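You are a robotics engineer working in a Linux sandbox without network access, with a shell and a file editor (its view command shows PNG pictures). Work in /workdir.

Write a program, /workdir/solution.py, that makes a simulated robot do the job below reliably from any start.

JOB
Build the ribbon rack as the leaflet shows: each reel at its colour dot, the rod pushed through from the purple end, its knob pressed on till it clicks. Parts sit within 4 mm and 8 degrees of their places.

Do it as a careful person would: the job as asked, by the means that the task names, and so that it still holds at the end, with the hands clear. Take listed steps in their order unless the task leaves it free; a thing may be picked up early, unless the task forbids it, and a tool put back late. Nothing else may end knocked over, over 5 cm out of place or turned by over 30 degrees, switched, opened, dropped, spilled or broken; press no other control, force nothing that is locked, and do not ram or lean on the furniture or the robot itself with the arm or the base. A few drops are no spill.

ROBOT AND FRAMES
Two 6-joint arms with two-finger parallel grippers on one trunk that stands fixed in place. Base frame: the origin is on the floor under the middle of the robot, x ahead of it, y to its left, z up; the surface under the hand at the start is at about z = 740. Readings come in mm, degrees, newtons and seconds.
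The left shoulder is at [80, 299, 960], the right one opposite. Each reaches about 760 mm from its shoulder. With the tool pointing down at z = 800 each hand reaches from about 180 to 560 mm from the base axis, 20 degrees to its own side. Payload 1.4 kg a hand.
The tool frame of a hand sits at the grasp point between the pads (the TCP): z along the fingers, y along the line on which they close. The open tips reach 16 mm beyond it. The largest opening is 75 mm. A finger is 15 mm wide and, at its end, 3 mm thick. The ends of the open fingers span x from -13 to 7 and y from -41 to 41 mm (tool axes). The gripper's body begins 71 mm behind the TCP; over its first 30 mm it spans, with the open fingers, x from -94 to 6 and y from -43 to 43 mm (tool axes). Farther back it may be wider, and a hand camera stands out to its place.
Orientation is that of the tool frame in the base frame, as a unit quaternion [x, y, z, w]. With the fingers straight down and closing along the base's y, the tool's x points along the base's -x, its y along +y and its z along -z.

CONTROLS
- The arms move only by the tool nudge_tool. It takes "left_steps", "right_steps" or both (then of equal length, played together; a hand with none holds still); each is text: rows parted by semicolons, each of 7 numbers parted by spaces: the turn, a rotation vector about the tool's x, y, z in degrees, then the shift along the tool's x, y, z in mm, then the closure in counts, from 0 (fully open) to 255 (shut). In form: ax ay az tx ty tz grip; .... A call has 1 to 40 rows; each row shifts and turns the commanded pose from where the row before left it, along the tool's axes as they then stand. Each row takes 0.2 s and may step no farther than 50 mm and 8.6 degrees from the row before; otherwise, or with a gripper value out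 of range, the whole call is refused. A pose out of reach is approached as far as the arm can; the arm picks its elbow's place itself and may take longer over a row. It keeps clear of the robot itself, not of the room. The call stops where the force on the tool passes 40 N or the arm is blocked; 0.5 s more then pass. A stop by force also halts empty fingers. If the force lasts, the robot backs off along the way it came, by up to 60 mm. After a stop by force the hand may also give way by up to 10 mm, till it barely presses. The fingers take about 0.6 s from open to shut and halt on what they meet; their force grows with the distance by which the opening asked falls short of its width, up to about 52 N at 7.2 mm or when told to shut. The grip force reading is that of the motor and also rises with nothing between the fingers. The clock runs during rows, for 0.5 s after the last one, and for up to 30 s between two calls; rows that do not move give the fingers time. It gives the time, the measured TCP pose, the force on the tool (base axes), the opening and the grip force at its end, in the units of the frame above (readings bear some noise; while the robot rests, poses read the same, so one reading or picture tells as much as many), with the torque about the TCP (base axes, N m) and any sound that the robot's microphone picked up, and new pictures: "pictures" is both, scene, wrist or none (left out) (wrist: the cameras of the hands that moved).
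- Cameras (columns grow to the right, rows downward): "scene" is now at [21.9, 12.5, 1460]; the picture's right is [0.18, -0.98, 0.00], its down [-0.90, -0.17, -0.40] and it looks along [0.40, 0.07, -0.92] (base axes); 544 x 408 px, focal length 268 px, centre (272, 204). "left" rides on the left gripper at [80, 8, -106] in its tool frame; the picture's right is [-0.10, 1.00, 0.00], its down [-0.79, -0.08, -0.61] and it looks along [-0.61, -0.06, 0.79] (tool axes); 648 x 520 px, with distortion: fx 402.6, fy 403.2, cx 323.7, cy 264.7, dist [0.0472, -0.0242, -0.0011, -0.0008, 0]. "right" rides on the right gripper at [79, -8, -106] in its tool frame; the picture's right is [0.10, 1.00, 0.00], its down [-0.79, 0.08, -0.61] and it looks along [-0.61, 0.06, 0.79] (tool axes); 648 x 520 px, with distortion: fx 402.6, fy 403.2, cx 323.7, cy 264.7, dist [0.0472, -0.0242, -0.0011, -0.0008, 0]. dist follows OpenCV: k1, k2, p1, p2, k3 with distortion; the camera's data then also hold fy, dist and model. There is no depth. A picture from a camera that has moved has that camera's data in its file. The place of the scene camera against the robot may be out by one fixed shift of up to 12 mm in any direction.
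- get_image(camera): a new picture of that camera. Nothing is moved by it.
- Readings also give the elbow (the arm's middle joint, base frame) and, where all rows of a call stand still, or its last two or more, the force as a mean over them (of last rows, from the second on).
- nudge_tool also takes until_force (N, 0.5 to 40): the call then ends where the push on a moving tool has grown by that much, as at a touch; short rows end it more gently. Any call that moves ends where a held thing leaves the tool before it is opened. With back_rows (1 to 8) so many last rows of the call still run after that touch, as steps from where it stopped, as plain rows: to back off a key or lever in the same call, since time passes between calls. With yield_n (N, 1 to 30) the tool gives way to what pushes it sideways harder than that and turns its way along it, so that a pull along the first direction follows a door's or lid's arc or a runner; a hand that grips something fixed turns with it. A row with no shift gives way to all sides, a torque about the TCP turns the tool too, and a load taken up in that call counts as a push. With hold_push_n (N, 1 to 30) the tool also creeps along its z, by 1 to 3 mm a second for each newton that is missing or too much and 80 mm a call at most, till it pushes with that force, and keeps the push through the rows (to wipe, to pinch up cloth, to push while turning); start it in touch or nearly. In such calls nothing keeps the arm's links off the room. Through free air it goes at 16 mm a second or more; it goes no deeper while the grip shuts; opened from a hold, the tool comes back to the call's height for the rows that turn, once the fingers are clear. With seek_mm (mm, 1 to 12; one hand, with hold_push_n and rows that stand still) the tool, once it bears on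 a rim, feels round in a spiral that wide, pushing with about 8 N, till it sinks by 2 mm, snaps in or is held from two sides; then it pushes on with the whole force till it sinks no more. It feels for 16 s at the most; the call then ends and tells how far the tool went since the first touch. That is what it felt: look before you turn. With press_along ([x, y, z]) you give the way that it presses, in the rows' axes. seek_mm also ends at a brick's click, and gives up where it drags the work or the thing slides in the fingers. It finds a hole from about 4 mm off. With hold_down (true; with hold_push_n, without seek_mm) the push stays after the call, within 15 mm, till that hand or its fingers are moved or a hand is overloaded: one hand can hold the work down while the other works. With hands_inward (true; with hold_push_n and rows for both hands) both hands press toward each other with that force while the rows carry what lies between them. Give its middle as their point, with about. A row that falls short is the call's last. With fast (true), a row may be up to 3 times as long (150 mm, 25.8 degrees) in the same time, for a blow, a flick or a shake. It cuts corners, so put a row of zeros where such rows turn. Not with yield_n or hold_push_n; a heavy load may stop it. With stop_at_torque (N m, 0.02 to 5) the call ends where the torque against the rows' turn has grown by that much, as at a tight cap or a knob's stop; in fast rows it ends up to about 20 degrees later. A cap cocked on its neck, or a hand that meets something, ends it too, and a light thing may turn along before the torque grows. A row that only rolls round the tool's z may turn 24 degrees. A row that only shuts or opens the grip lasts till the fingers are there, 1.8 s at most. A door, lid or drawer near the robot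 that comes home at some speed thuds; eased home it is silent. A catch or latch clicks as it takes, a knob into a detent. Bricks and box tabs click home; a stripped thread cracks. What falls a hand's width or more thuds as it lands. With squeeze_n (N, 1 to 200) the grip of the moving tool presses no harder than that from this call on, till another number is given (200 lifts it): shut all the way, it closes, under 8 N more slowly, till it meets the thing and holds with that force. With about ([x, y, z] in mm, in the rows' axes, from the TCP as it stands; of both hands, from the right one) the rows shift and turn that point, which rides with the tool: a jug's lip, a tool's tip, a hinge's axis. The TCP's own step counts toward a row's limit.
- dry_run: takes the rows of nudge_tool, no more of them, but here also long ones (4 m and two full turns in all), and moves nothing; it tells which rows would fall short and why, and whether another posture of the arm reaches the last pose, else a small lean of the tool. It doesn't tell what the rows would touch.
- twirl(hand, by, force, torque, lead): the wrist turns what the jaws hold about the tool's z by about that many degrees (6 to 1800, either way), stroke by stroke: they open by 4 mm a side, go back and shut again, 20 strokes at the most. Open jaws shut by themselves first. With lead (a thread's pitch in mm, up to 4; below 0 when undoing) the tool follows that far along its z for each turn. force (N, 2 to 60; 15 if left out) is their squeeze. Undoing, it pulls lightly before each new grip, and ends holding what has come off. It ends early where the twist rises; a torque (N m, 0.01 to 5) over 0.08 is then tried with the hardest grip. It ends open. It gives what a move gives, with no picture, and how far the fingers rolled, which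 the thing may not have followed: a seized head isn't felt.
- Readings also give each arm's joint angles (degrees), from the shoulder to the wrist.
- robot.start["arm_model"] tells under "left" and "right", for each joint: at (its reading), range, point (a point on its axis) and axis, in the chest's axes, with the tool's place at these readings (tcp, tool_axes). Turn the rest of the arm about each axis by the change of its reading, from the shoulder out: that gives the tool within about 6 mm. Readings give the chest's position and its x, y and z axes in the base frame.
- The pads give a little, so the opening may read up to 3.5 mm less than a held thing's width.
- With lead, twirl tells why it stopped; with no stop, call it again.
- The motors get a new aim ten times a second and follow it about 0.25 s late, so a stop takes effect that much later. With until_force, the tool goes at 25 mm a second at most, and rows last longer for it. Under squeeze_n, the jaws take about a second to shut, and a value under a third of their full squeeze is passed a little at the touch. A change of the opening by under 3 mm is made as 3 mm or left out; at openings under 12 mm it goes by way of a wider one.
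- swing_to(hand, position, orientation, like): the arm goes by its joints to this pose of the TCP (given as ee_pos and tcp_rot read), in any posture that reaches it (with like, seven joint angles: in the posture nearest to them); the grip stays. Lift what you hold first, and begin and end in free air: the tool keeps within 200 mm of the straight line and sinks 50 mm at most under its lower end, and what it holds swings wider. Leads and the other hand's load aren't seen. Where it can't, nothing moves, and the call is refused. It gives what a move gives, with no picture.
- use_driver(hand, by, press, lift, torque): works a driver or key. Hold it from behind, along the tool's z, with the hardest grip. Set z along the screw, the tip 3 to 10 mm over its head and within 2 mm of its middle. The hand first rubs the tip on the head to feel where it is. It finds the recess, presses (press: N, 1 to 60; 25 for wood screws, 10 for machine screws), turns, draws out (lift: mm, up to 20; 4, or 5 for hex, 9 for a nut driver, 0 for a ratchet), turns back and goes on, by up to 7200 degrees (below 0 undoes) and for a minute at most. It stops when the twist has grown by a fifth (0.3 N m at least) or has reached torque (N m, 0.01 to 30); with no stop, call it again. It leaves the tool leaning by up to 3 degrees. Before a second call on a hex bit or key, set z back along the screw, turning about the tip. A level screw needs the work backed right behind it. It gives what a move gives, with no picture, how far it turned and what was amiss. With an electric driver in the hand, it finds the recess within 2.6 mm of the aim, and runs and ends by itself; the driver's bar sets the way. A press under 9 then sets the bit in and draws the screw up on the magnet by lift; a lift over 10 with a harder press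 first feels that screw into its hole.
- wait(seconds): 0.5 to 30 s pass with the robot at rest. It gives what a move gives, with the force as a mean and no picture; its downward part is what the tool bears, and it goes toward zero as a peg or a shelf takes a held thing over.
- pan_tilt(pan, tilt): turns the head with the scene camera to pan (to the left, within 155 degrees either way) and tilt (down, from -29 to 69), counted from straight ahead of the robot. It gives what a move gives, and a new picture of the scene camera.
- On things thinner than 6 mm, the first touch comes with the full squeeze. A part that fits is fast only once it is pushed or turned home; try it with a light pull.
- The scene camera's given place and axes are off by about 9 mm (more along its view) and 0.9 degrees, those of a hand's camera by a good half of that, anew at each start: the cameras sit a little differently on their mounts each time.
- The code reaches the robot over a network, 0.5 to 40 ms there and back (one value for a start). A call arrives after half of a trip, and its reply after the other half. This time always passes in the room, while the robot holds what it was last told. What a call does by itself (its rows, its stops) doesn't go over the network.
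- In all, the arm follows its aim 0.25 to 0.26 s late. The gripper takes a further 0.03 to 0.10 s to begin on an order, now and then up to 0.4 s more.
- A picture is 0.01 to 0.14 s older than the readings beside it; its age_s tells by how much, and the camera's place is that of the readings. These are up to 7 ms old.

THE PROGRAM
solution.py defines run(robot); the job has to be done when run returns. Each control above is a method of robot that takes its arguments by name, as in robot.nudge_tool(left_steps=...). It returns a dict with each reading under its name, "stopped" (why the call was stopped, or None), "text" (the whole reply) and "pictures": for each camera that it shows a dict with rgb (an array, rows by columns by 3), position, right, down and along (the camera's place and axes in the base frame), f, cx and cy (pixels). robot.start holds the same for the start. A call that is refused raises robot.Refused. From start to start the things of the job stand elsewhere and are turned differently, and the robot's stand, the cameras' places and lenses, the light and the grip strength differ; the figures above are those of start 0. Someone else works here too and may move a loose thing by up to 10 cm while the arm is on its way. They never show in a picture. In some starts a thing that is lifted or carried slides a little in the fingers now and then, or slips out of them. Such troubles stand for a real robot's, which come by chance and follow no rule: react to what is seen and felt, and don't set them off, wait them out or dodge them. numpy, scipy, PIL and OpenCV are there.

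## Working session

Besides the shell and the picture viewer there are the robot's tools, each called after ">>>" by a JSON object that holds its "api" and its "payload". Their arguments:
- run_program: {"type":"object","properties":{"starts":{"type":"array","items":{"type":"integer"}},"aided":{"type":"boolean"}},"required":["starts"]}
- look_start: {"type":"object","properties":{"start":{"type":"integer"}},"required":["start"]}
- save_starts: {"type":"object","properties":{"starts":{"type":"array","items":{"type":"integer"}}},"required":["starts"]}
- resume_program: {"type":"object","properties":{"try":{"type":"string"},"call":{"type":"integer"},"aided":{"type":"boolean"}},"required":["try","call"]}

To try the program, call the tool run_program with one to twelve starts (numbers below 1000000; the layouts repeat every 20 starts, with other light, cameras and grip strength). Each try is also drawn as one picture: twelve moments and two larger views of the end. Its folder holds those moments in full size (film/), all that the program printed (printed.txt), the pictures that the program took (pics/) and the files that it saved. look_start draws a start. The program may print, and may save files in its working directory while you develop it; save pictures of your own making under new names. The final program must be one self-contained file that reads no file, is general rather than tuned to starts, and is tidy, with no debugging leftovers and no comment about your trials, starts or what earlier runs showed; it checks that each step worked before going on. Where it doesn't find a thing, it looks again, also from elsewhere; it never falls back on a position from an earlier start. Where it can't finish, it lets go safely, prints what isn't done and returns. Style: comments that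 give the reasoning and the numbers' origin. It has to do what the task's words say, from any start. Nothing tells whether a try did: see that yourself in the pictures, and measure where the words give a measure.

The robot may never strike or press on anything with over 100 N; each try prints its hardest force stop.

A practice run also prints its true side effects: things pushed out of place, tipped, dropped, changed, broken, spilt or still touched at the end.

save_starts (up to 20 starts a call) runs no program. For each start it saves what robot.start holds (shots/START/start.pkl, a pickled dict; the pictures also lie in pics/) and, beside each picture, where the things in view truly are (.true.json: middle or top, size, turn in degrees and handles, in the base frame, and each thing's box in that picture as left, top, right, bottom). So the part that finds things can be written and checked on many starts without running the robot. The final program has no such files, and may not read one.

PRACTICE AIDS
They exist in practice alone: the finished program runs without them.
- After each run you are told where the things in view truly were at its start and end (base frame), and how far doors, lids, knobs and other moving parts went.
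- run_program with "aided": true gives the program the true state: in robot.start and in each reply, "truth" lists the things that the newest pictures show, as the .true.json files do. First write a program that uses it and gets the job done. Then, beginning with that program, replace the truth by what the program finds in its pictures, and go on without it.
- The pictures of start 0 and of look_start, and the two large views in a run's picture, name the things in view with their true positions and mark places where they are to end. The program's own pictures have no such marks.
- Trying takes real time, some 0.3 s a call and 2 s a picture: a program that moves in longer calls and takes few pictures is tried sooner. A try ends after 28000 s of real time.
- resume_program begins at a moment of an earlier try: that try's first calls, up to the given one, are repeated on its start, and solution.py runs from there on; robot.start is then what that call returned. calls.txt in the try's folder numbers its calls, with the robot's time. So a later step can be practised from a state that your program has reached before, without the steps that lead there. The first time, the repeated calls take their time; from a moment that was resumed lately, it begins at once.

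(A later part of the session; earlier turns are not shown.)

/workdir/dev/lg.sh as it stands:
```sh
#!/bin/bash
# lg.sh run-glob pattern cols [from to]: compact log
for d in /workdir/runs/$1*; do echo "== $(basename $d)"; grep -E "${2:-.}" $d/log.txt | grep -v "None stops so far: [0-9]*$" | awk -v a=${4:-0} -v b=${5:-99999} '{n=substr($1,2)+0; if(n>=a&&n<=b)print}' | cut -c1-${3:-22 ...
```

```bash
cd /workdir; cat dev/src/1_geo.py dev/src/2_vision.py dev/src/3_shapes.py
```

```text
import contextlib
import copy
import functools
import re

import cv2
import numpy as np
from scipy.optimize import least_squares
from scipy.spatial import ConvexHull
from scipy.spatial.transform import Rotation

X, Y, Z = np.eye(3)


# ---------------------------------------------------------------- geometry
# Poses are 4 x 4 matrices; lengths are in mm and angles in degrees.

def frame(R=None, p=(0, 0, 0)):
    T = np.eye(4)
    if R is not None:
        T[:3, :3] = R
    T[:3, 3] = p
    return T


def shift(*p):
    return frame(None, np.ravel(p))


def turn(v):
    return frame(Rotation.from_rotvec(np.radians(v)).as_matrix())


def twist(x):
    return shift(x[:3]) @ turn(x[3:])


def inv(T):
    return frame(T[:3, :3].T, -T[:3, :3].T @ T[:3, 3])


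def apply(T, P):
    return np.asarray(P, float) @ T[:3, :3].T + T[:3, 3]


def angles(T):
    return np.degrees(Rotation.from_matrix(T[:3, :3]).as_rotvec())


def six(T):
    return np.r_[T[:3, 3], angles(T)]


def gap(A, B):
    """Shift and turn, in the outer frame's axes, that take pose B to pose A."""
    return np.r_[A[:3, 3] - B[:3, 3], angles(A @ inv(B))]


def norm(v):
    return np.linalg.norm(v, axis=-1)


def unit(v):
    v = np.asarray(v, float)
    return v / np.maximum(norm(v), 1e-9)[..., None]


def ramp(x, zero, one):
    return np.clip((x - zero) / (one - zero), 0, 1)


def between(A, B, s):
    return frame((A @ turn(s * angles(inv(A) @ B)))[:3, :3], (1 - s) * A[:3, 3] + s * B[:3, 3])


def hand_down(yaw=0., lean=0., pitch=0.):
    """Fingers down with the camera towards the robot; then leant away from the camera,
    turned about the vertical, and pitched so that the fingers point forward."""
    return turn(-pitch * Y) @ turn(yaw * Z) @ turn(-lean * Y) @ turn(180 * Y)


# ---------------------------------------------------------------- pictures

class View:
    """One picture, its lens and the camera's pose."""

    def __init__(self, picture, gains=(1, 1, 1)):
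        rgb = np.asarray(picture['rgb'], np.float32)      # what has clipped stays at 255
        self.rgb = np.dstack([np.interp(rgb[..., i], (0, 200, 255), (0, 200 * gain, 255))
                              for i, gain in enumerate(gains)]).astype(np.float32)
        self.f = np.array([picture['f'], picture.get('fy', picture['f'])], float)
        self.c = np.array([picture['cx'], picture['cy']], float)
        self.dist = np.array(picture.get('dist', np.zeros(5)), float)
        axes = np.array([picture['right'], picture['down'], picture['along']], float).T
        self.pose = frame(Rotation.from_matrix(axes).as_matrix(), picture['position'])
        self.free = np.ones(self.rgb.shape[:2], np.uint8)   # 0 where the hand hides the view

    def project(self, T, P):
        """Pixels of the points P of a thing that has the pose T."""
        P = apply(inv(self.pose) @ T, P)
        xy = np.clip(P[..., :2] / np.maximum(P[..., 2:], 1), -1.6, 1.6)
        x, y = xy[..., 0], xy[..., 1]
        k1, k2, p1, p2, k3 = self.dist
        r = x * x + y * y
        g = 1 + r * (k1 + r * (k2 + r * k3))
        return self.c + self.f * np.stack([x * g + 2 * p1 * x * y + p2 * (r + 2 * x * x),
                                           y * g + 2 * p2 * x * y + p1 * (r + 2 * y * y)], -1)

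    def rays(self, uv):
        lens = np.array([[self.f[0], 0, self.c[0]], [0, self.f[1], self.c[1]], [0, 0, 1]])
        xy = cv2.undistortPoints(np.asarray(uv, float).reshape(-1, 1, 2), lens, self.dist)[:, 0]
        return unit(np.c_[xy, np.ones(len(xy))]) @ self.pose[:3, :3].T

    def at_height(self, uv, z):
        d = self.rays(uv)
        return self.pose[:3, 3] + d * (z - self.pose[2, 3]) / np.minimum(d[:, 2:], -.02)

    def eye(self, T):
        return apply(inv(T), self.pose[:3, 3])

    def sample(self, uv):
        uv = np.asarray(uv, np.float32)
        return cv2.remap(self.rgb, uv[..., 0], uv[..., 1], cv2.INTER_LINEAR,
                         borderMode=cv2.BORDER_REPLICATE)

    def paint(self, hulls, T=np.eye(4)):
        """The pixels that convex bodies, given by their corners, cover."""
        mask = np.zeros_like(self.free)
        for hull in hulls:
            if apply(inv(self.pose) @ T, hull)[:, 2].min() > 1:
                corners = np.round(16 * self.project(T, hull)).astype(np.int32)
                cv2.fillConvexPoly(mask, cv2.convexHull(corners), 1, cv2.LINE_8, 4)
        return mask

    def without(self, hulls, T=np.eye(4)):
        """This view less what these bodies hide."""
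        view = copy.copy(self)
        view.free = self.free & ~cv2.dilate(self.paint(hulls, T), np.ones((5, 5), np.uint8))
        return view

    def shows(self, uv):
        h, w = self.free.shape
        u, v = np.round(uv[..., 0]).astype(int), np.round(uv[..., 1]).astype(int)
        inside = (u > 3) & (u < w - 4) & (v > 3) & (v < h - 4)
        return inside & (self.free[v.clip(0, h - 1), u.clip(0, w - 1)] > 0)


# Ratios of the colour channels hardly change with shade; the 8 keeps dark noise down.

def redness(c):
    return np.log((c[..., 0] + 8) / (c[..., 1] + 8))


def yellowness(c):
    return np.log((c[..., 1] + 8) / (c[..., 2] + 8))


def light(c):
    return np.log(c.mean(-1) + 8)


def warmth(c):
    return redness(c) + .5 * yellowness(c)


def chroma(c):
    return np.hypot(redness(c), yellowness(c))


def woodiness(c):
    r, y = redness(c), yellowness(c)
    glare = ramp(c[..., 0], 235, 248)     # in bright light pale wood clips to yellow or white
    return np.maximum(ramp(r, .03, .12) * ramp(r, .9, .75) * ramp(y, .05, .15), glare) * ramp(y, .95, .8)


def hue_step(a, b):
    return np.hypot(redness(a) - redness(b), yellowness(a) - yellowness(b))


# How well the colours inside (i) and outside (o) suit an edge of each kind, from 0 to 1.
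WOOD, PALE, DARK, SLOT, DOT, REEL, FINGER, HOLE = range(8)
SUITS = {
    WOOD: lambda i, o: np.maximum(ramp(warmth(i) - warmth(o), .04, .2),
                                  ramp(hue_step(i, o), .4, .6) * woodiness(i)),
    PALE: lambda i, o: np.maximum(SUITS[WOOD](i, o), ramp(light(i) - light(o), .05, .25)
                                  * woodiness(i) * (1 - .5 * woodiness(o))),
    DARK: lambda i, o: np.maximum(SUITS[WOOD](i, o), ramp(light(o) - light(i), .2, .5) * woodiness(i)),
    SLOT: lambda i, o: ramp(light(o) - light(i), .03, .25) * ramp(warmth(i), .2, .35),
    DOT: lambda i, o: ramp(hue_step(i, o), .1, .25) * ramp(light(i) - light(o), -1.2, -.9),
    REEL: lambda i, o: np.maximum(ramp(chroma(i), .25, .45) * ramp(hue_step(i, o), .15, .35),
                                  ramp(chroma(i), .08, .2) * ramp(light(o) - light(i), .3, .7) * .6),
    FINGER: lambda i, o: (ramp(chroma(i), .35, .2) * ramp(light(i), 5.1, 4.8)
                          * ramp(abs(light(o) - light(i)) + 2 * hue_step(i, o), .05, .4)),
    HOLE: lambda i, o: ramp(abs(light(o) - light(i)) + hue_step(i, o), .03, .2),
}


def suits(kind, inner, outer):
    out = np.zeros(inner.shape[:-1])
    for k in np.unique(kind):
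        out[kind == k] = SUITS[k](inner[kind == k], outer[kind == k])
    return out


def outline_in(view, T, shape):
    """The shape's edge points, their pixels, their outward normals there, and their kinds."""
    P, along, outward, kind = shape(view.eye(T))
    uv = view.project(T, P)
    n = unit((view.project(T, P + .2 * along) - uv)[:, ::-1] * [1, -1])
    n *= np.where(np.sum(n * (view.project(T, P + .2 * outward) - uv), 1) < 0, -1, 1)[:, None]
    return P, uv, n, kind


def find_edges(view, T, shape, reach):
    """Looks across the expected outline, reach pixels either way, for the best edge."""
    P, uv, n, kind = outline_in(view, T, shape)
    s = np.arange(-reach - 3, reach + 3.01, .5)
    across = uv[:, None] + s[:, None] * n[:, None]
    along = (n[:, ::-1] * [1, -1])[:, None]
    strip = np.mean([view.sample(across + k * along) for k in range(-2, 3)], 0)
    slope = norm(strip[:, 2:] - strip[:, :-2])[:, 4:-4]
    before, here, after = slope[:, :-2], slope[:, 1:-1], slope[:, 2:]
    m, s = here.shape[1], s[6:-6]
    inner = (strip[:, :m] + strip[:, 2:m + 2]) / 2
    outer = (strip[:, 10:m + 10] + strip[:, 12:m + 12]) / 2
    score = ((here >= before) & (here > after)) * suits(kind, inner, outer)
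    score *= np.sqrt(ramp(here / (inner + outer + 1).mean(-1), .015, .15))
    score *= 1 - .5 * (s / reach) ** 2
    best = np.arange(len(uv)), score.argmax(1)
    a, b, c = before[best], here[best], after[best]
    offset = s[best[1]] + np.clip(.25 * (a - c) / np.minimum(a - 2 * b + c, -1e-6), -.5, .5)
    seen = view.shows(uv)
    return P[seen], (uv + offset[:, None] * n)[seen], n[seen], score[best][seen]


class Fit:
    """Fits a thing's pose to its edges; sights are pairs of a view and a shape.

    spread is how far the pose may lie from prior (3 x mm, 3 x degrees, in the thing's axes);
    it settles what the views leave open. Afterwards count is the number of outline points that
    lie on an edge, and share their part of all those that are shown."""

    def __init__(self, sights, T, spread, reaches=(8, 5, 3, 2), prior=None):
        prior, spread = T if prior is None else prior, np.array(spread, float)
        for reach in reaches:
            edges = [find_edges(view, T, shape, reach) for view, shape in sights]
            score = np.concatenate([e[3] for e in edges])

            def misses(T):
                return np.concatenate([np.sum((view.project(T, P) - uv) * n, 1)
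                                       for (view, _), (P, uv, n, _) in zip(sights, edges)])

            for i in range(3):
                miss = misses(T)
                J = np.array([misses(T @ step) - miss for step in SMALL_STEPS]).T / .01
                w = score / (1 + (miss / max(.6, reach / (1.5 + i))) ** 2) ** 2 / (1 + reach / 4) ** 2
                H = J.T @ (J * w[:, None]) + np.diag(spread ** -2)
                pull = J.T @ (w * miss) + six(inv(prior) @ T) / spread ** 2
                T = T @ twist(-np.linalg.solve(H, pull))
        self.pose = T
        self.count = int(np.sum((abs(misses(T)) < 1) & (score > .15)))
        self.shown = len(score)
        self.share = self.count / max(1, self.shown)


SMALL_STEPS = [twist(x) for x in .01 * np.eye(6)]


def grid(*spans):
    """All combinations of values from -a to a in steps of b, for each (a, b)."""
    axes = [np.arange(-a, a + .01, b) for a, b in spans]
    return np.stack(np.meshgrid(*axes), -1).reshape(-1, len(spans))


def best_of(sights, T, poses):
    """Of poses near T, the one whose outline suits the pictures best."""
    total = 0
    for view, shape in sights:
        P, _, n, kind = outline_in(view, T, shape)
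        uv = view.project(np.eye(4), np.einsum('kij,pj->pki', poses[:, :3, :3], P) + poses[:, :3, 3])
        score = suits(kind, view.sample(uv - 2.5 * n[:, None]), view.sample(uv + 2.5 * n[:, None]))
        total = total + (score * view.shows(uv)).sum(0)
    return poses[np.argmax(total)]


def best_shift(sights, T, *spans):
    """The best pose on a grid of shifts along the first camera's axes."""
    steps = grid(*spans) @ sights[0][0].pose[:3, :3].T
    poses = np.tile(T, (len(steps), 1, 1))
    poses[:, :3, 3] += steps
    return best_of(sights, T, poses)


# ---------------------------------------------------------------- shapes
# A shape maps the eye's place to outline points, their directions, outward sides and kinds.

def line(a, b, outward, kind, step=2.5, trim=1.):
    a, b = np.array(a, float), np.array(b, float)
    length = norm(b - a) - 2 * trim
    n = max(1, round(length / step))
    P = a + np.outer(trim + (np.arange(n) + .5) * length / n, unit(b - a))
    return P, np.tile(unit(b - a), (n, 1)), np.tile(outward, (n, 1)), np.full(n, kind)


def arc(centre, r, kind, n=16, start=0., end=2 * np.pi, up=Z):
    a = start + (np.arange(n) + .5) * (end - start) / n
    outward = np.outer(np.cos(a), X) + np.outer(np.sin(a), up)
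    along = np.outer(-np.sin(a), X) + np.outer(np.cos(a), up)
    return centre + r * outward, along, outward, np.full(n, kind)


def box(xs, ys, zs):
    return np.array([[x, y, z] for x in xs for y in ys for z in zs], float)


def join(pieces):
    return tuple(np.concatenate(column) for column in zip(*pieces))


BASE_HEIGHT = 17.5
BOARD_Z = 748.
PITCH = 31.05
AXIS_X, AXIS_Z = 4.1, 28.
SLOT_Y = (80.63, 46.57, 15.52, -15.52, -46.57, -80.63)
SLOT_WIDTH = (12.8, 6.8, 6.8, 6.8, 6.8, 12.8)
DOT_X = -33.36
DOT_Y = {'red': 2 * PITCH, 'yellow': PITCH, 'green': 0., 'blue': -PITCH, 'purple': -2 * PITCH}


def base_shape(eye):
    corners = np.array([[1, 1, 0], [1, -1, 0], [-1, -1, 0], [-1, 1, 0]]) * [43.77, 100, 0]
    pieces = []
    for a, b in zip(corners, np.roll(corners, -1, 0)):
        outward = unit(a + b)
        down = Z * ((eye - a) @ outward > 0)   # a side that shows ends at its lower edge
        pieces.append(line(a - BASE_HEIGHT * down, b - BASE_HEIGHT * down, outward - down, WOOD, 5))
    for y, width in zip(SLOT_Y, SLOT_WIDTH):
        for s in (1, -1):
            side, end = y + s * width / 2, AXIS_X + s * 15.5
            pieces.append(line([AXIS_X - 15.5, side, -.14], [AXIS_X + 15.5, side, -.14], s * Y, SLOT, 3))
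            pieces.append(line([end, y - width / 2, -.14], [end, y + width / 2, -.14], s * X, SLOT, 2))
    return join(pieces + [arc(np.array([DOT_X, y, .26]), 6.84, DOT, up=Y) for y in DOT_Y.values()])


def finger_shape(opening):
    pieces = []
    for s in (1, -1):
        def at(x, y, z):
            return x, s * (opening / 2 + y), z
        pieces += [line(at(6.5, 2.73, 13.95), at(6.5, 7.32, -12.1), s * Y, FINGER, 2),
                   line(at(6.5, 7.32, -12.1), at(6.5, 21.03, -45), s * Y, FINGER, 2),
                   line(at(-6.49, 0, 13.26), at(-17.21, 0, 1.44), -s * Y, FINGER, 2),
                   line(at(-17.21, 0, 1.44), at(-45.45, 1.88, -30), -s * Y, FINGER, 3),
                   line(at(6.5, .7, 14.71), at(6.5, 2.3, 14.71), Z, FINGER, .4, 0)]
    return lambda eye: join(pieces)


def hand_hulls(opening):
    """Convex pieces of the gripper in the tool frame."""
    finger = np.array([[7, 0, 16], [7, 2.7, 16], [-6.5, 0, 14], [-17.2, 0, 1.4],
                       [6.5, 7.3, -12.1], [6.5, 0, -12.1], [-29, .8, -12.1], [-29, 7.3, -12.1]])
    root = np.array([[6.5, 26, -56], [6.5, 26, -72], [6.5, 1.9, -72], [-80, 3, -72], [-45.4, 1.9, -30]])
    hulls = [(h + [0, opening / 2, 0]) * [1, s, 1]
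             for s in (1, -1) for h in (finger, np.r_[finger[4:], root])]
    return hulls + [box((6.5, -94), (-60, 60), (-66, -101))]


def silhouette(edges, inside, eye):
    """The edge points that have the thing on one side of their line of sight and air on the other."""
    P, along, _, kinds = edges
    ray = unit(P - eye)
    n = unit(np.cross(ray, along))

    def hits(aside):
        return inside((P + aside * n)[:, None] + np.arange(-60, 60, .6)[:, None] * ray[:, None]).any(1)

    plus, minus = hits(-.4) & ~hits(.12), hits(.4) & ~hits(-.12)
    on = plus | minus
    return P[on], along[on], np.where(plus[:, None], n, -n)[on], kinds[on]


def plate_shape(thickness, hole, kind, tab):
    top = [(12.5 * np.cos(a), 27.5 + 12.5 * np.sin(a)) for a in np.radians(np.linspace(20, 90, 8))]
    profile = [(15, -tab), (15, 0)] * (tab > 0) + [(23, 0)] + top
    widths, heights = np.array(profile).T
    pieces = []
    for s in (1, -1):
        for y in -thickness / 2, thickness / 2:
            for (x0, z0), (x1, z1) in zip([(0, -tab)] + profile, profile):
                pieces.append(line([s * x0, y, z0], [s * x1, y, z1], Z, kind, 2, .5))
        for x, z in [(15, -tab)] * (tab > 0) + [(23, 0)]:
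            pieces.append(line([s * x, -thickness / 2, z], [s * x, thickness / 2, z], Z, kind, 1.3))
    edges = join(pieces)

    def inside(Q):
        return (abs(Q[..., 1]) < thickness / 2) & (abs(Q[..., 0]) < np.interp(Q[..., 2], heights, widths, 0, 0))

    def shape(eye):
        out = [silhouette(edges, inside, eye)]
        if not tab:     # where the sight grazes the rounded top; in the fingers that lies in the dark
            to_eye = eye[[0, 2]] - [0, 27.5]
            a = np.arctan2(*to_eye[::-1]) + np.sign(eye[0]) * np.arccos(12.5 / max(13, norm(to_eye)))
            crest = np.array([12.5 * np.cos(a), 0, 27.5 + 12.5 * np.sin(a)])
            out.append(silhouette(line(crest - thickness / 2 * Y, crest + thickness / 2 * Y, Z, kind, 1), inside, eye))
        if abs(eye[1]) > .5 * norm(eye):
            out.append(arc(AXIS_Z * Z + np.sign(eye[1]) * thickness / 2 * Y, hole, HOLE))
        return join(out)
    return shape


def lathe_shape(profile, kind, holes=()):
    """A thing turned about its y axis; profile lists (y, radius)."""
    ys, radii = np.array(profile, float).T

    def inside(Q):
        return np.hypot(Q[..., 0], Q[..., 2]) < np.interp(Q[..., 1], ys, radii, 0, 0)

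    def shape(eye):
        away, azimuth = np.hypot(eye[0], eye[2]), np.arctan2(eye[2], eye[0])
        pieces = [arc(y * Y, r, kind, int(12 + 1.5 * r), azimuth, azimuth + 2 * np.pi)
                  for y, r in profile]
        for (y0, r0), (y1, r1) in zip(profile, profile[1:]):
            if y1 - y0 > 2:
                half = np.arccos(np.clip((r0 + (r1 - r0) / (y1 - y0) * (eye[1] - y0)) / away, -1, 1))
                for a in (azimuth + half, azimuth - half):
                    o = np.array([np.cos(a), 0, np.sin(a)])
                    pieces.append(line(r0 * o + y0 * Y, r1 * o + y1 * Y, o, kind, 2 + (y1 - y0) / 80, .5))
        P, *_, kinds = edges = silhouette(join(pieces), inside, eye)
        kinds[np.hypot(P[:, 0], P[:, 2]) < 4.1] = PALE      # only the rod's shaft is so thin
        return join([edges] + [arc(y * Y, r, HOLE) for y, r in holes
                               if (eye[1] - y) * np.sign(y) > .35 * norm(eye)])
    return shape


REEL_PROFILE = [(-11, 27), (-9.7, 27), (-9.69, 25.5), (9.69, 25.5), (9.7, 27), (11, 27)]
# The knob's glossy rim takes on the colour behind it, so it looks 0.4 mm smaller than it is.
KNOB_PROFILE = [(-10.8, 10), (-10.2, 10.6), (7, 10.6), (10.8, 5.1)]
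ROD_GRIP = -98.5
ROD_PROFILE = [(-104, 4.5), (-100.4, 10.8), (-86, 10.8), (-82.5, 7.8), (-82.49, 4), (92, 4),
               (92.8, 3), (102.6, 3), (104, 1.9)]


def rim(radius, y, z=0., n=20):
    a = 2 * np.pi * np.arange(n) / n
    return np.c_[radius * np.cos(a), np.full(n, y), z + radius * np.sin(a)]


def placed(shape, T):
    """The shape, set at T."""
    def moved(eye):
        P, along, outward, kind = shape(apply(inv(T), eye))
        return apply(T, P), along @ T[:3, :3].T, outward @ T[:3, :3].T, kind
    return moved


class Kind:
    """A kind of part. In its own frame y is the rod's direction and z is up. width is what the
    fingers span, hulls are its convex pieces and rests the ways in which it may lie on the board."""

    def __init__(self, name, colour, width, shape, hulls, rests, in_slot=None):
        self.name, self.colour, self.width, self.shape, self.hulls = name, colour, width, shape, hulls
        self.rests = [shift(0, 0, BOARD_Z + height) @ turn(tilt) for height, tilt in rests]
        self.round, self.in_slot = in_slot is None, in_slot

    def stands(self, T):
        return not self.round and T[2, 2] > .8

    def seen(self, T):
        """The shape and the hulls that show at T: a plate that stands has its tab in a slot."""
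        return (self.in_slot, self.hulls[:1]) if self.stands(T) else (self.shape, self.hulls)


TAB = 14.
ON_SIDE = 110.5


def plate_kind(name, colour, thickness, hole, wood):
    faces = -thickness / 2, thickness / 2
    body = np.vstack([np.r_[rim(12.5, y, 27.5), [[23, y, 0], [-23, y, 0]]] for y in faces])
    tab = box((-15, 15), faces, (0, -TAB))
    # In its holder, 16 mm high; cocked there after a slip; on its sloping side; flat on the board.
    rests = [(16, 0 * X), (20, 15 * Y), (21.5, ON_SIDE * Y), (thickness / 2, 90 * X)]
    return Kind(name, colour, thickness, plate_shape(thickness, hole, wood, TAB - .8), [body, tab], rests,
                plate_shape(thickness, hole, wood, 0))


def lathe_hull(profile):
    return np.vstack([rim(r, y) for y, r in profile])


END_PLATE = plate_kind('end plate', 'dark wood', 12, 4.6, DARK)
DIVIDER = plate_kind('divider', 'pale wood', 6, 5.6, PALE)
REELS = {colour: Kind(f'{colour} reel', colour, 22, lathe_shape(REEL_PROFILE, REEL, [(-11, 8), (11, 8)]),
                      [lathe_hull(REEL_PROFILE[::5])], [(28, 0 * X), (11, 90 * X)]) for colour in DOT_Y}
ROD = Kind('rod', 'wood', 21.6, lathe_shape(ROD_PROFILE, DARK),
           [lathe_hull(ROD_PROFILE[:4]), lathe_hull(ROD_PROFILE[4:])], [(18, 0 * X), (7, -2.4 * X)])
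KNOB = Kind('knob', 'dark wood', 22, lathe_shape(KNOB_PROFILE, DARK, [(-11, 3.9)]),
            [lathe_hull(KNOB_PROFILE)], [(11, 0 * X), (11, 90 * X)])
KINDS = END_PLATE, DIVIDER, *REELS.values(), ROD, KNOB


# The base, 2 mm too large, and the rails on it that keep the reels from rolling.
BASE_HULLS = [box((-46, 46), (-102, 102), (-BASE_HEIGHT, 1)), box((-20, 28), (-74, 74), (0, 9))]


class Part:
    def __init__(self, kind, pose):
        self.kind, self.pose = kind, pose

    def hulls(self):
        return [apply(self.pose, hull) for hull in self.kind.hulls]

    def bottom(self):
        return np.vstack(self.hulls())[:, 2].min()

    def middle(self):
        corners = np.vstack(self.hulls())
        return (corners.min(0) + corners.max(0)) / 2
```

```bash
cd /workdir; cat dev/src/4_arm.py; cat dev/dl.sh dev/res.sh dev/py dev/v.py
```

```text
# ---------------------------------------------------------------- arms

class Trouble(Exception):
    """A step could not be done."""


class OutOfReach(Trouble):
    def __init__(self, arm):
        super().__init__(f'the {arm.side} arm does not reach there')


JOINTS = [0, 1, 3, 4, 5, 6]      # the third of the seven readings is no joint
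SHOULDER, ELBOW = 1, 2
# Degrees by which a motor trails its aim before it moves: friction against the soft servo.
LAG = np.array([.28, .95, .5, .4, .45, .42])
# Half the backlash beyond the encoder, in the two joints that no weight holds to one side.
PLAY = np.array([.16, 0, 0, 0, .16, 0])
# A joint that moves at all sticks and slips, and ends about this many degrees off its aim.
SCATTER = np.array([.13, .25, .22, .2, .18, .15])
JOINT_SETS = np.array([[n >> j & 1 for j in range(6)] for n in range(1, 64)], bool)
# Degrees by which a link sags beyond its encoder, per mm that a degree of its joint lowers the tool.
SAG = np.array([0, .17, .13, 0, 0, 0])
# N m per degree between aim and motor, from the force readings in touch.
STIFFNESS = np.array([1.4, 1.4, 1.4, .175, .175, .175])

# Front edge and top of the deck that the arms stand on; a hand's camera has to stay off it.
DECK_X, DECK_Z = 160, 860


class Arm:
    """An arm that is told true poses. Its joint readings are out by fixed offsets and its frame
    by a fixed shift; Cell.calibrate finds both. It is steered in joint space, where friction
    and backlash can be made up for."""

    def __init__(self, cell, side):
        self.cell, self.robot, self.side = cell, cell.robot, side
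        self.sign = 1 if side == 'left' else -1
        start = cell.reading
        model = start['arm_model'][side]
        chest = frame(np.array(start['chest axes'], float).T, start['chest position'])
        self.zero = np.array(model['at'], float)[JOINTS]
        self.limits = np.array(model['range'], float)[JOINTS]
        self.points = apply(chest, np.array(model['point'])[JOINTS])
        self.axes = unit(np.array(model['axis'])[JOINTS] @ chest[:3, :3].T)
        self.tool = chest @ frame(Rotation.from_matrix(np.array(model['tool_axes']).T).as_matrix(),
                                  model['tcp'])
        self.offsets, self.moved = np.zeros(6), np.zeros(3)
        self.mount = np.eye(4)               # the camera in the tool frame
        self.gains = np.ones(3)              # what takes out its colour cast
        self.aim = self.motors()             # what the motors were last told
        self.slack = np.zeros(6)             # where the links stand within their backlash
        self.band = np.c_[np.zeros(6), LAG]  # middle and half width of each joint's dead band
        self.doubt = np.array([np.diag([.4, lag / 4]) ** 2 for lag in LAG])
        self.closure = 0
        self.part = self.grip = None         # what the hand holds, and its pose in the tool frame
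        self.span = 0                        # the opening at which it was taken
        self.failed = []                     # tool poses at which a fallen part was not to be had
        self.way_out = None                  # where to back off to, while it can't go straight up

    def read(self, name):
        return np.array(self.cell.reading[f'{self.side}_{name}'], float)

    def width(self):
        return float(self.read('gripper_width'))

    def chain(self, q):
        """Tool pose and Jacobian (per degree) at the joint angles q."""
        T, axes, points = np.eye(4), np.zeros((6, 3)), np.zeros((6, 3))
        for i in range(6):
            axes[i], points[i] = T[:3, :3] @ self.axes[i], apply(T, self.points[i])
            R = cv2.Rodrigues(self.axes[i] * np.radians(q[i] - self.zero[i]))[0]
            T = T @ frame(R, self.points[i] - R @ self.points[i])
        T = T @ self.tool
        return T, np.vstack([np.radians(np.cross(axes, T[:3, 3] - points)).T, axes.T])

    def unchain(self, T, q):
        """Joint angles near q for a tool pose, and by how much they miss it."""
        for _ in range(30):
            now, J = self.chain(q)
            miss = gap(T, now)
            if norm(miss) < .005:
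                break
            step = np.linalg.solve(J.T @ J + 1e-3 * np.eye(6), J.T @ miss)
            q = q + step * min(1, 20 / abs(step).max())
        return q, norm(miss)

    def read_pose(self):
        return frame(Rotation.from_quat(self.read('tcp_rot')).as_matrix(), self.read('ee_pos'))

    def motors(self):
        """The motors' angles. They are read to 0.1 degrees; the pose reading refines them."""
        q = self.read('joint angles')[JOINTS]
        T, J = self.chain(q)
        A = J / [[.1], [.1], [.1], [.06], [.06], [.06]]
        miss = gap(self.read_pose(), T) / [.1, .1, .1, .06, .06, .06]
        return q + np.linalg.solve(A.T @ A + np.eye(6) / .05 ** 2, A.T @ miss)

    def q(self):
        return self.motors() + self.slack

    def bend(self, q):
        """By how much the links stand off the angles q."""
        return self.offsets - SAG * self.chain(q)[1][2]

    def pose(self, q=None):
        q = self.q() if q is None else q
        return shift(self.moved) @ self.chain(q + self.bend(q))[0]

    def solve(self, T, q):
        for _ in range(2):
            bend = self.bend(q)
            q, miss = self.unchain(shift(-self.moved) @ T, q + bend)
            q = q - bend
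        return q, miss

    def learn(self, sights):
        """Sets offsets and shift from pairs of joint angles and true tool poses."""
        def misses(x):
            self.offsets, self.moved = x[:6], x[6:]
            out = [gap(self.pose(q), T) / [.7, .7, .7, .15, .15, .15] for q, T in sights]
            return np.r_[np.ravel(out), x / [4, 2.5, 2.5, 2.5, 2.5, 2.5, 40, 40, 15]]
        return misses(least_squares(misses, np.r_[self.offsets, self.moved], loss='soft_l1', f_scale=2).x)

    def room(self, T):
        """Degrees left to the nearest joint stop at T; below 0 if T is out of reach.
        A nearly straight elbow counts as a stop, as the arm can't steer there."""
        ahead = T[:3, 3] - self.points[0]
        heading = np.degrees(np.arctan2(ahead[1], ahead[0])) * self.axes[0, 2]
        q, miss = self.solve(T, np.array([heading, 45, 75, 55, 90, 0]))
        q[5] = (q[5] + 180) % 360 - 180
        camera = (self.chain(q)[0] @ self.mount)[:3, 3]
        on_deck = camera[0] < DECK_X + 35 and camera[2] < DECK_Z + 30
        on_shoulder = norm((camera - self.points[0])[:2]) < 95 and 930 < camera[2] < 1040
        if miss > .1 or on_deck or on_shoulder:
            return -90
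        return min((q - self.limits[:, 0]).min(), (self.limits[:, 1] - q).min(), q[ELBOW] - 22)

    def rows(self, aims):
        """The rows of nudge_tool that lead through these joint aims."""
        out, last = [], self.chain(self.aim)[0]
        for aim in aims:
            T = self.chain(aim)[0]
            step = six(inv(last) @ T)
            out.append(' '.join(f'{v:.4f}' for v in (*step[3:], *step[:3])) + f' {self.closure}')
            last = T
        return '; '.join(out)

    def backlash(self):
        """The wrist's play closes when the hand leans aside, as its weight then takes it up."""
        return PLAY * [1, 1, 1, 1, abs(self.read('joint angles')[5] - 90) < 12, 1]

    def played(self, before, aims, whole, pressing):
        """Brings aim, backlash and dead bands up to date after a call; whole tells if all rows ran."""
        now, link, (middle, half) = self.motors(), before + self.slack, self.band.T
        path = [before]
        for aim in aims * whole:
            path.append(np.clip(path[-1], aim - middle - half, aim - middle + half))
        play = self.backlash()
        for motors in path + np.outer(np.linspace(0, 1, len(path) + 1)[1:], now - path[-1]):
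            link = np.clip(link, motors - play, motors + play)
        self.slack = link - now
        # Rows are relative, so after a stop it isn't known where the aim has got to.
        self.aim = aims[-1] if whole else now + middle
        self.doubt[:, 0, 0] += (.03 ** 2 + .002 * abs(now - before).max()) if whole else 1
        if whole and not pressing:
            # A joint that was dragged to the end shows one edge of its band, to about 0.2 degrees.
            for j, trail in enumerate(self.aim - middle - path[-1]):
                seen = self.aim[j] - middle[j] - now[j]
                way = np.sign(trail if abs(trail) > .99 * half[j] else seen * (abs(seen) > 1.5 * half[j]))
                if way:
                    H = np.array([1, way])
                    gain = self.doubt[j] @ H / (H @ self.doubt[j] @ H + .2 ** 2)
                    self.band[j] += gain * (seen - way * half[j])
                    self.doubt[j] -= np.outer(gain, H @ self.doubt[j])

    def in_steps(self, aims):
        """These aims, with more between them where a row would pass its 50 mm or 8.6 degrees."""
        out = []
        for last, aim in zip([self.aim] + aims, aims):
            step = gap(self.chain(aim)[0], self.chain(last)[0])
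            n = int(max(norm(step[:3]) / 45, norm(step[3:]) / 8)) + 1
            out += [last + (aim - last) * (i + 1) / n for i in range(n)]
        return out

    def send(self, aims, pressing=False):
        self.cell.play({self: self.in_steps(aims)}, pressing)

    def lead(self, targets):
        """Aims for the joint angles given. A joint that is to move is aimed ahead by its lag and
        backlash; one that is to stay is aimed at the middle of its band, where friction holds it."""
        (middle, half), link, motors = self.band.T, self.q(), self.motors()
        aim, aims = motors + middle, []
        for target in targets:
            way = np.sign(target - link) * (abs(target - link) > .06)
            aim = np.where(way != 0, target + middle + way * (half + self.backlash()), aim)
            link = np.where(way != 0, target, link)
            aims.append(aim)
        return aims

    def jacobian(self, point):
        T, J = self.chain(self.q() + self.bend(self.q()))
        return np.vstack([J[:3] + np.radians(np.cross(J[3:].T, T[:3, :3] @ point)).T, J[3:]])

    def steer(self, T, point, way, within=(.5, 2., .9), rows=1, pressing=False):
        """One small step of the tool's point towards where T has it, by the set of joints that
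        is likely to end nearest. within is what may be left: across way, along it, and in degrees.
        True if the point is there already."""
        across, along, degrees = within
        W = np.diag(1 / np.r_[1, 1, 1, np.ones(3) * degrees])
        W[:3, :3] = (np.eye(3) - np.outer(way, way)) / across + np.outer(way, way) / along
        A, miss = W @ self.jacobian(point), W @ gap(T @ shift(point), self.pose() @ shift(point))
        if max(norm(miss[:3]), norm(miss[3:])) < 1.2:
            return True
        steps = [np.linalg.solve((A * on).T @ (A * on) + .05 * np.eye(6), (A * on).T @ miss)
                 for on in JOINT_SETS]
        step = min(steps, key=lambda d: norm(A @ d - miss) ** 2 + np.sum((A * SCATTER * (d != 0)) ** 2))
        self.turn_joints(step, max(rows, int(abs(step).max() / 2) + 1), pressing)
        return False

    def turn_joints(self, step, rows, pressing=False):
        q = self.q()
        aims = self.lead([q + step * (i + 1) / rows for i in range(rows)])
        self.send(aims + aims[-1:], pressing)

    def settle(self, T, point=(0, 0, 0), way=Z, within=(.5, 2., .9), tries=5):
        return any(self.steer(T, np.array(point), way, within) for _ in range(tries))

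    def relax(self):
        """Stops pressing, without moving."""
        rest = self.lead([self.q()])[0]
        rows = int(abs(rest - self.aim).max() / 1.5) + 1
        self.send([self.aim + (rest - self.aim) * (i + 1) / rows for i in range(rows)], True)

    def plan(self, poses, step):
        """Joint angles along straight lines through the poses, at most step mm apart."""
        q = self.q()
        last, targets = self.pose(q), []
        for T in poses:
            way = gap(T, last)
            n = int(np.ceil(max(norm(way[:3]) / step, norm(way[3:]) / min(5.5, step / 2), 1)))
            for i in range(n):
                q, miss = self.solve(between(last, T, (i + 1) / n), q)
                if miss > .1 or (q < self.limits[:, 0]).any() or (q > self.limits[:, 1]).any():
                    raise OutOfReach(self)
                targets.append(q)
            last = T
        return targets

    def move(self, *poses, step=30., pressing=False):
        aims = self.lead(self.plan(poses, step))
        self.send(aims + aims[-1:], pressing)

    def set_opening(self, opening):
        self.closure = int(round(255 * max(0, 1 - opening / 75)))
        self.send([self.aim] * 2, True)

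    def holds(self):
        return self.part is not None and self.closure == 255 and abs(self.width() - self.span) < 2 + self.span / 10

    def hulls(self):
        return [apply(self.pose(), hull) for hull in hand_hulls(self.width())]

    def load(self):
        """The hulls of what the hand holds, in the tool frame."""
        return [apply(self.grip, hull) for hull in self.part.kind.hulls] if self.part else []

    def lowest(self, T):
        """The lowest point of fingers, load and camera, whose housing reaches 30 mm from its lens."""
        camera = (T @ self.mount)[2, 3] - 30
        return min(camera, apply(T, np.vstack(hand_hulls(self.width()) + self.load()))[:, 2].min())

    def look(self):
        """A picture of this hand's camera, with its true pose and both hands masked."""
        for _ in range(4):      # a picture is older than its readings, so the arm has to be at rest
            before = self.read_pose()
            view = View(self.cell.note(self.robot.get_image(camera=self.side))['pictures'][self.side], self.gains)
            if norm(gap(self.read_pose(), before)) < .3:
                break
            log('  moving', gap(self.read_pose(), before))
            self.cell.note(self.robot.wait(seconds=.5))
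        view.pose = self.pose() @ self.mount
        view.free = 1 - view.paint(self.hulls())
        return view.without(self.cell.other(self).hulls())

    def find_mount(self, picture):
        """The camera's true place on the hand, from the outline of the open fingers."""
        view, shape = View(picture), finger_shape(self.width())
        guess = best_shift([(view, shape)], self.read_pose(), (13, .8), (13, .8), (15, 1.5))
        fit = Fit([(view, shape)], guess, (5, 5, 5, .3, .3, .3), (5, 3, 2))
        self.mount = inv(fit.pose) @ view.pose
        return fit.share

    def balance(self, view, base):
        """Sets the gains so that the mat around the base shows in its usual colour."""
        uv = view.project(base, [[x, y, -BASE_HEIGHT] for x, y in grid((110, 5), (150, 5)) if abs(x) > 70])
        mat = np.median(view.sample(uv[None, view.shows(uv)])[0], 0)
        self.gains *= np.exp([-.03 - redness(mat), 0, yellowness(mat) - .15]).clip(.85, 1.15)

    def viewpoint(self, target, aspect, distance, below=23.):
        """The tool pose of the given aspect whose camera has the target at that distance,
        below degrees from the fingers' direction. Under 30 degrees it is clear of the fingers."""
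        ray = np.array([-np.sin(np.radians(below)), 0, np.cos(np.radians(below))])
        return shift(target - apply(aspect, self.mount[:3, 3] + distance * ray)) @ aspect


#!/bin/bash
# drop log digest: dl.sh run from to cols
dev/lg.sh "$1" "DROP|turn |pass |short \[|TROUBLE|found|took|T new|refine" ${4:-120} ${2:-0} ${3:-99999} | grep -v injected | awk '{gsub(/\.[0-9]+/,""); k=$2 $3 $4 $5 $6 $7; if(/TROUBLE/ && seen[k]++>1) next; print}'
#!/bin/bash
# res.sh RUN CALL 'python statements using job' : dev build that resumes from a checkpoint
cd /workdir; python - "$@" > /tmp/res.py <<'P'
import sys,pickle,base64
run,n,code=sys.argv[1],int(sys.argv[2]),sys.argv[3]
S=pickle.load(open(f'runs/{run}/states.pkl','rb'))
print(f"def run(robot):\n    job=restore(robot,{base64.b64encode(S[n])!r},{n}); L,R=job.arms\n"+''.join('    '+l+'\n' for l in code.split('\n')))
P
dev/mk.sh /tmp/res.py
#!/bin/bash
# run a python script from stdin with dev helpers
cd /workdir; (echo "import sys; sys.path.insert(0,'/workdir/dev')"; echo "from dbg import *"; cat) > /tmp/_p.py; python /tmp/_p.py
#!/usr/bin/env python3
"""v.py run cols scale n[:x0,y0,x1,y1] ...   montage of logged views with fitted outlines -> pics/a.png"""
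import sys,pickle,cv2,numpy as np
sys.path.insert(0,'/workdir/dev')
from bundle import mont
V=pickle.load(open(f'/workdir/runs/{sys.argv[1]}/views.pkl','rb'))
if len(sys.argv)<3: print([v['n'] for v in V]); sys.exit()
cols,sc=int(sys.argv[2]),float(sys.argv[3]); ims=[]
for a in sys.argv[4:]:
    n,*c=a.split(':'); raw=n.endswith('r'); n=n.rstrip('r'); v=min(V[::-1],key=lambda v:abs(v['n']-int(n))) if n[0]!='i' else V[int(n[1:])]
    im=cv2.imdecode(v['rgb'],1)[...,::-1]; fr=cv2.imdecode(v['free'],0)
    im=cv2.resize((255*(im/255.)**.8).astype(np.uint8),None,fx=sc,fy=sc,interpolation=cv2.INTER_CUBIC if sc>1 else cv2.INTER_AREA)
    if not raw:
        cv2.drawContours(im,[(c_*sc).astype(np.int32) for c_ in cv2.findContours(1-fr,cv2.RETR_LIST,cv2.CHAIN_APPROX_SIMPLE)[0]],-1,(255,200,0),1)
        for uv,good,*_ in v['marks'][-8:]:
            for p,g in zip(uv,good): cv2.circle(im,tuple(np.round(((p+.5)*sc-.5)*16).astype(int)),16,(0,255,0) if g else (255,0,255),-1,cv2.LINE_AA,4)
    if 'dist' in v['pic']: im=im[::-1,::-1]
    if c: x0,y0,x1,y1=[int(int(x)*sc) for x in c[0].split(',')]; im=im[y0:y1,x0:x1]
    im=np.ascontiguousarray(im); cv2.putText(im,str(v['n']),(3,18),0,.6,(0,255,255),2); ims.append(im)
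mont(ims,cols,'/workdir/pics/a.png')
```

```bash
cd /workdir; ls runs | tail -8; dev/v.py $(ls runs | grep '029.*121') 2 0.8 240 332; dev/lg.sh "029*121*" "." 170 205 262 | head -50
```

```text
026_start126
026_start131
028_start120
029_start120
029_start121
029_start123
029_start126
029_start131
== 029_start121
[208] saw ['blue reel', 'blue reel'] [33.42 273.98 10.19 0.05 -0.35 -157.75]
[208] saw ['purple reel', 'purple reel'] [-71.68 177.54 10.43 -0.13 0.37 179.25]
[208] saw ['yellow reel', 'yellow reel'] [31.59 225.32 10.39 0.11 -0.37 -174.75]
[208] saw ['red reel', 'red reel'] [-70.16 222.3 10.25 0.05 -0.35 -157.75]
[208] saw ['divider', 'divider'] [20.11 -260.81 0.4 0.12 -0.37 -177.75]
[208] saw ['divider', 'divider'] [19.64 -209.8 0.18 0.12 -0.37 -177.75]
[208] saw ['divider', 'divider'] [-80.66 -209.84 0.04 0.12 -0.37 -177.75]
[208] saw ['end plate', 'end plate'] [-81.27 -154.27 5.3 -144.8 8.74 100.27]
[211] saw ['rod', 'rod'] [132.71 -27. 1.59 -0.24 -0.08 0.17]
[211] saw ['knob'] [132.89 156.12 -6.18 -0.24 -0.09 -0.75]
[216] saw ['knob'] [138.32 161.05 -6.19 -0.24 -0.08 2.25]
[216] saw ['divider', 'divider', 'divider'] [11.65 -207.82 4.16 -0.14 14.91 -0.78]
[216] saw ['divider', 'divider', 'divider'] [18.99 -257.46 0.38 0.12 -0.37 -177.75]
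[216] saw ['divider', 'divider', 'divider'] [-80.84 -207.57 0.03 -0.14 0.36 176.25]
[216] saw ['end plate', 'end plate'] [-99.81 -148.93 5.26 0.57 110.41 -0.73]
[216] saw ['divider', 'divider'] [-80.84 -307.36 0.44 0.12 -0.37 -177.75]
[219] spots [array([-108., -82.]), array([-102., -14.]), array([112., -222.]), array([110., -286.]), array([-98., 46.]), array([-26., -148.])]
[219] pass right 21.8 12 8 [340. 0. 898. -26.12 -45.23 -56.] [-0. 0.02 -1.] [-0.43 0.75 -0.5] [0.43 -0.75 -0.5] 30.069177872477532 32.229627542182754
[229] took end plate 11.3 [-1.18 -0.12 0.52 -0.03 -0.11 -0.11]
[240] T held end plate [1.9 -0.77 1.44] -147.0 49
[240] refine end plate [-1.58 -0.24 -0.28 -0.01 -0.01 -0.08] 15 0.94
[240] TROUBLE the end plate is not where it was
[249] T held end plate [-1.92 -1.19 -1.43] -38.0 118
[249] base [1.13 0.39 3.07 0.03 -0.08 0.16] 209 0.95
[254] T held end plate [1.43 3.29 -1.88] -87.0 110
[254] saw ['blue reel', 'blue reel'] [32.61 274.53 6.94 -0.06 -0.37 -160.91]
[254] saw ['purple reel', 'purple reel'] [-72.41 177.2 7.39 -0. 0.41 179.09]
[254] saw ['yellow reel', 'yellow reel'] [31.09 224.83 7.17 -0.02 -0.4 -174.91]
[254] saw ['red reel', 'red reel'] [-71.64 223.16 7.18 -0.04 -0.39 -166.91]
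[254] saw ['end plate', 'end plate'] [295.75 66.76 1.4 73.22 90.62 -51.11]
[254] saw ['divider', 'divider'] [17.34 -260.51 -2.58 -0.01 -0.41 -177.91]
[254] saw ['divider', 'divider'] [16.79 -209.42 -2.82 -0.01 -0.41 -177.91]
[254] saw ['divider', 'divider'] [-82.91 -209.38 -2.82 -0.01 -0.41 -177.91]
[257] T held end plate [2.22 3.47 -1.] -87.0 110
[257] saw ['rod', 'rod'] [131.55 -27.74 -1.66 -0.27 0. 0.03]
[257] saw ['knob'] [132.23 152.4 -9.5 -0.01 -0.41 -177.91]
[262] T held end plate [-1.21 1.65 -0.71] -88.0 109
[262] saw ['knob'] [136.6 155.64 -9.51 -0.01 0.41 176.09]
[262] saw ['divider', 'divider', 'divider'] [9.48 -258.22 1.41 -0.54 15. 2.04]
[262] saw ['divider', 'divider'] [-82.88 -307.84 -2.36 -0.01 -0.41 -177.91]
```

View /workdir/pics/a.png

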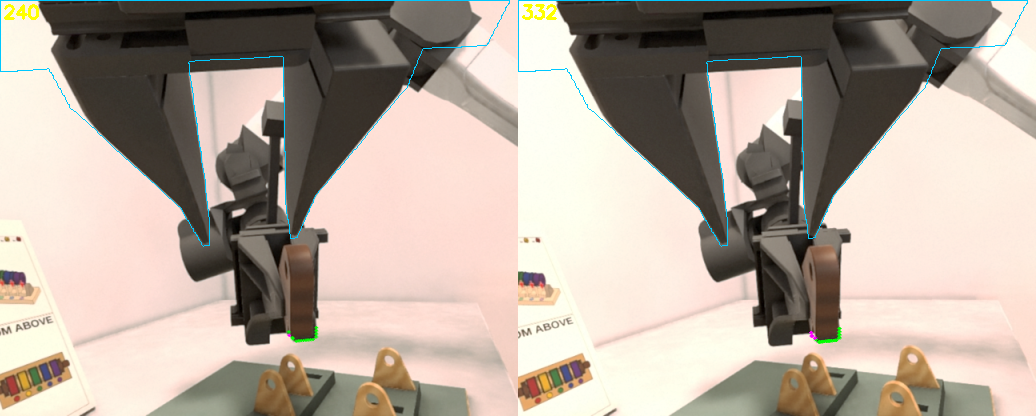

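```bash
cd /workdir; dev/dl.sh "029*120*" 0 99999 130 | tail -42 | head -30; echo; dev/dl.sh "029*131*" 0 99999 130 | tail -25
```

```text
[154] found end plate [19 -306 0 0 -0 -179]
[158] refine end plate [0 0 -0 0. 0. -0] 77 0
[162] took end plate 11 [0 -0 0 0. -0 -0]
[190] T new end plate [313. -46. 780.] -90 0
[203] found divider [-80 -306 -0 0 1 179]
[207] refine divider [-0 0 0 0 0. 0] 46 0
[212] took divider 5 [-0 0 -0 -0 0 0]
[216] DROP divider [-38. -169 78 -37 -5 3]
[229] T new rack divider [273. -164. 757.] 155 96
[240] found divider [-80. -204 -1 0 0 179]
[244] refine divider [-1 0 0 0 -0 -0] 62 0
[247] took divider 5 [0 0 0 0 0 -0]
[286] T new rack divider [313. 81. 780.] -90 0
[293] found divider [-31 -185 -5 96 8 -20]
[310] pass right 18 46 8 [340. 0. 898. 16 -62 -138] [-0 0 -0] [-0 0 -0] [0 -0
[328] short [-3 0 -10 0 0 0] [2 -0 28]
[328] TROUBLE the fingers do not get down around the divider
[348] found divider [-32 -184 -8 96 8 -20]
[364] pass right 22 46 8 [340. 0. 898. 15 -59 -139] [-0 -0. -1.] [-0 0 -0] [0 -0
[364] pass right 22 46 8 [340. 0. 898. 15 -59 -139] [-0 -0. -1.] [-0 0 -0] [0 -0
[378] TROUBLE the divider lies where no hand gets at it
[394] found divider [-32 -185 -7 96 8 -21]
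[410] pass right 22 46 8 [340. 0. 898. 15 -59 -139] [-0 -0. -1.] [-0 0 -0] [0 -0
[410] pass right 22 46 8 [340. 0. 898. 15 -59 -139] [-0 -0. -1.] [-0 0 -0] [0 -0
[424] TROUBLE the divider lies where no hand gets at it
[440] found divider [-31 -185 -7 96 9 -21]
[456] pass right 22 46 8 [340. 0. 898. 15 -59 -139] [-0 -0. -1.] [-0 0 -0] [0 -0
[456] pass right 22 46 8 [340. 0. 898. 15 -59 -139] [-0 -0. -1.] [-0 0 -0] [0 -0
[486] found divider [-32 -184 -8 96 8 -20]
[502] pass right 22 46 8 [340. 0. 898. 15 -59 -139] [-0 -0. -1.] [-0 0 -0] [0 -0

[162] took end plate 11 [1 0 0 0 -0 0]
[199] found divider [-78 -207 -1 -0 0 -179]
[203] refine divider [-0 0 -0 0 0 -0] 67 0
[208] took divider 5 [-0 -0 -0 -0 0 -0]
[238] T new rack divider [513. -10. 780.] -90 0
[252] took divider 5 [0 -0 -1 -0 -0 -0]
[280] T new rack divider [514. 83. 780.] -90 0
[289] found divider [-78 -307 1 -0 -0 -179]
[293] refine divider [-0. 0 0 0 0 -0] 65 0
[297] took divider 5 [1 -0 -0 -0 -0 0.]
[301] DROP divider [-28 -121 70 -0 0 -0]
[312] T new rack divider [489. -159. 774.] -88 72
[323] found divider [20 -206 -2 -0 0 -179]
[327] refine divider [-0 0 -0 0 0 -0] 58 0
[333] took divider 5 [0 -0 -1 -0 0 -0]
[379] took divider 5 [0 -0 0 0 -0 0]
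[410] T new rack divider [514. 52. 780.] -90 0
[419] found divider [19 -258 2 -0 0 179]
[423] refine divider [-0 0 -0 0 0 -0] 65 0
[426] took divider 5 [0 0 0 0 0. -0]
[430] DROP divider [-39 -164 82 -38 -0 -4]
[443] T new rack divider [470. -130. 759.] -119 71
[542] TROUBLE the divider is nowhere to be seen
[645] TROUBLE the divider is nowhere to be seen
 return self.fetch(kind, plan)
```

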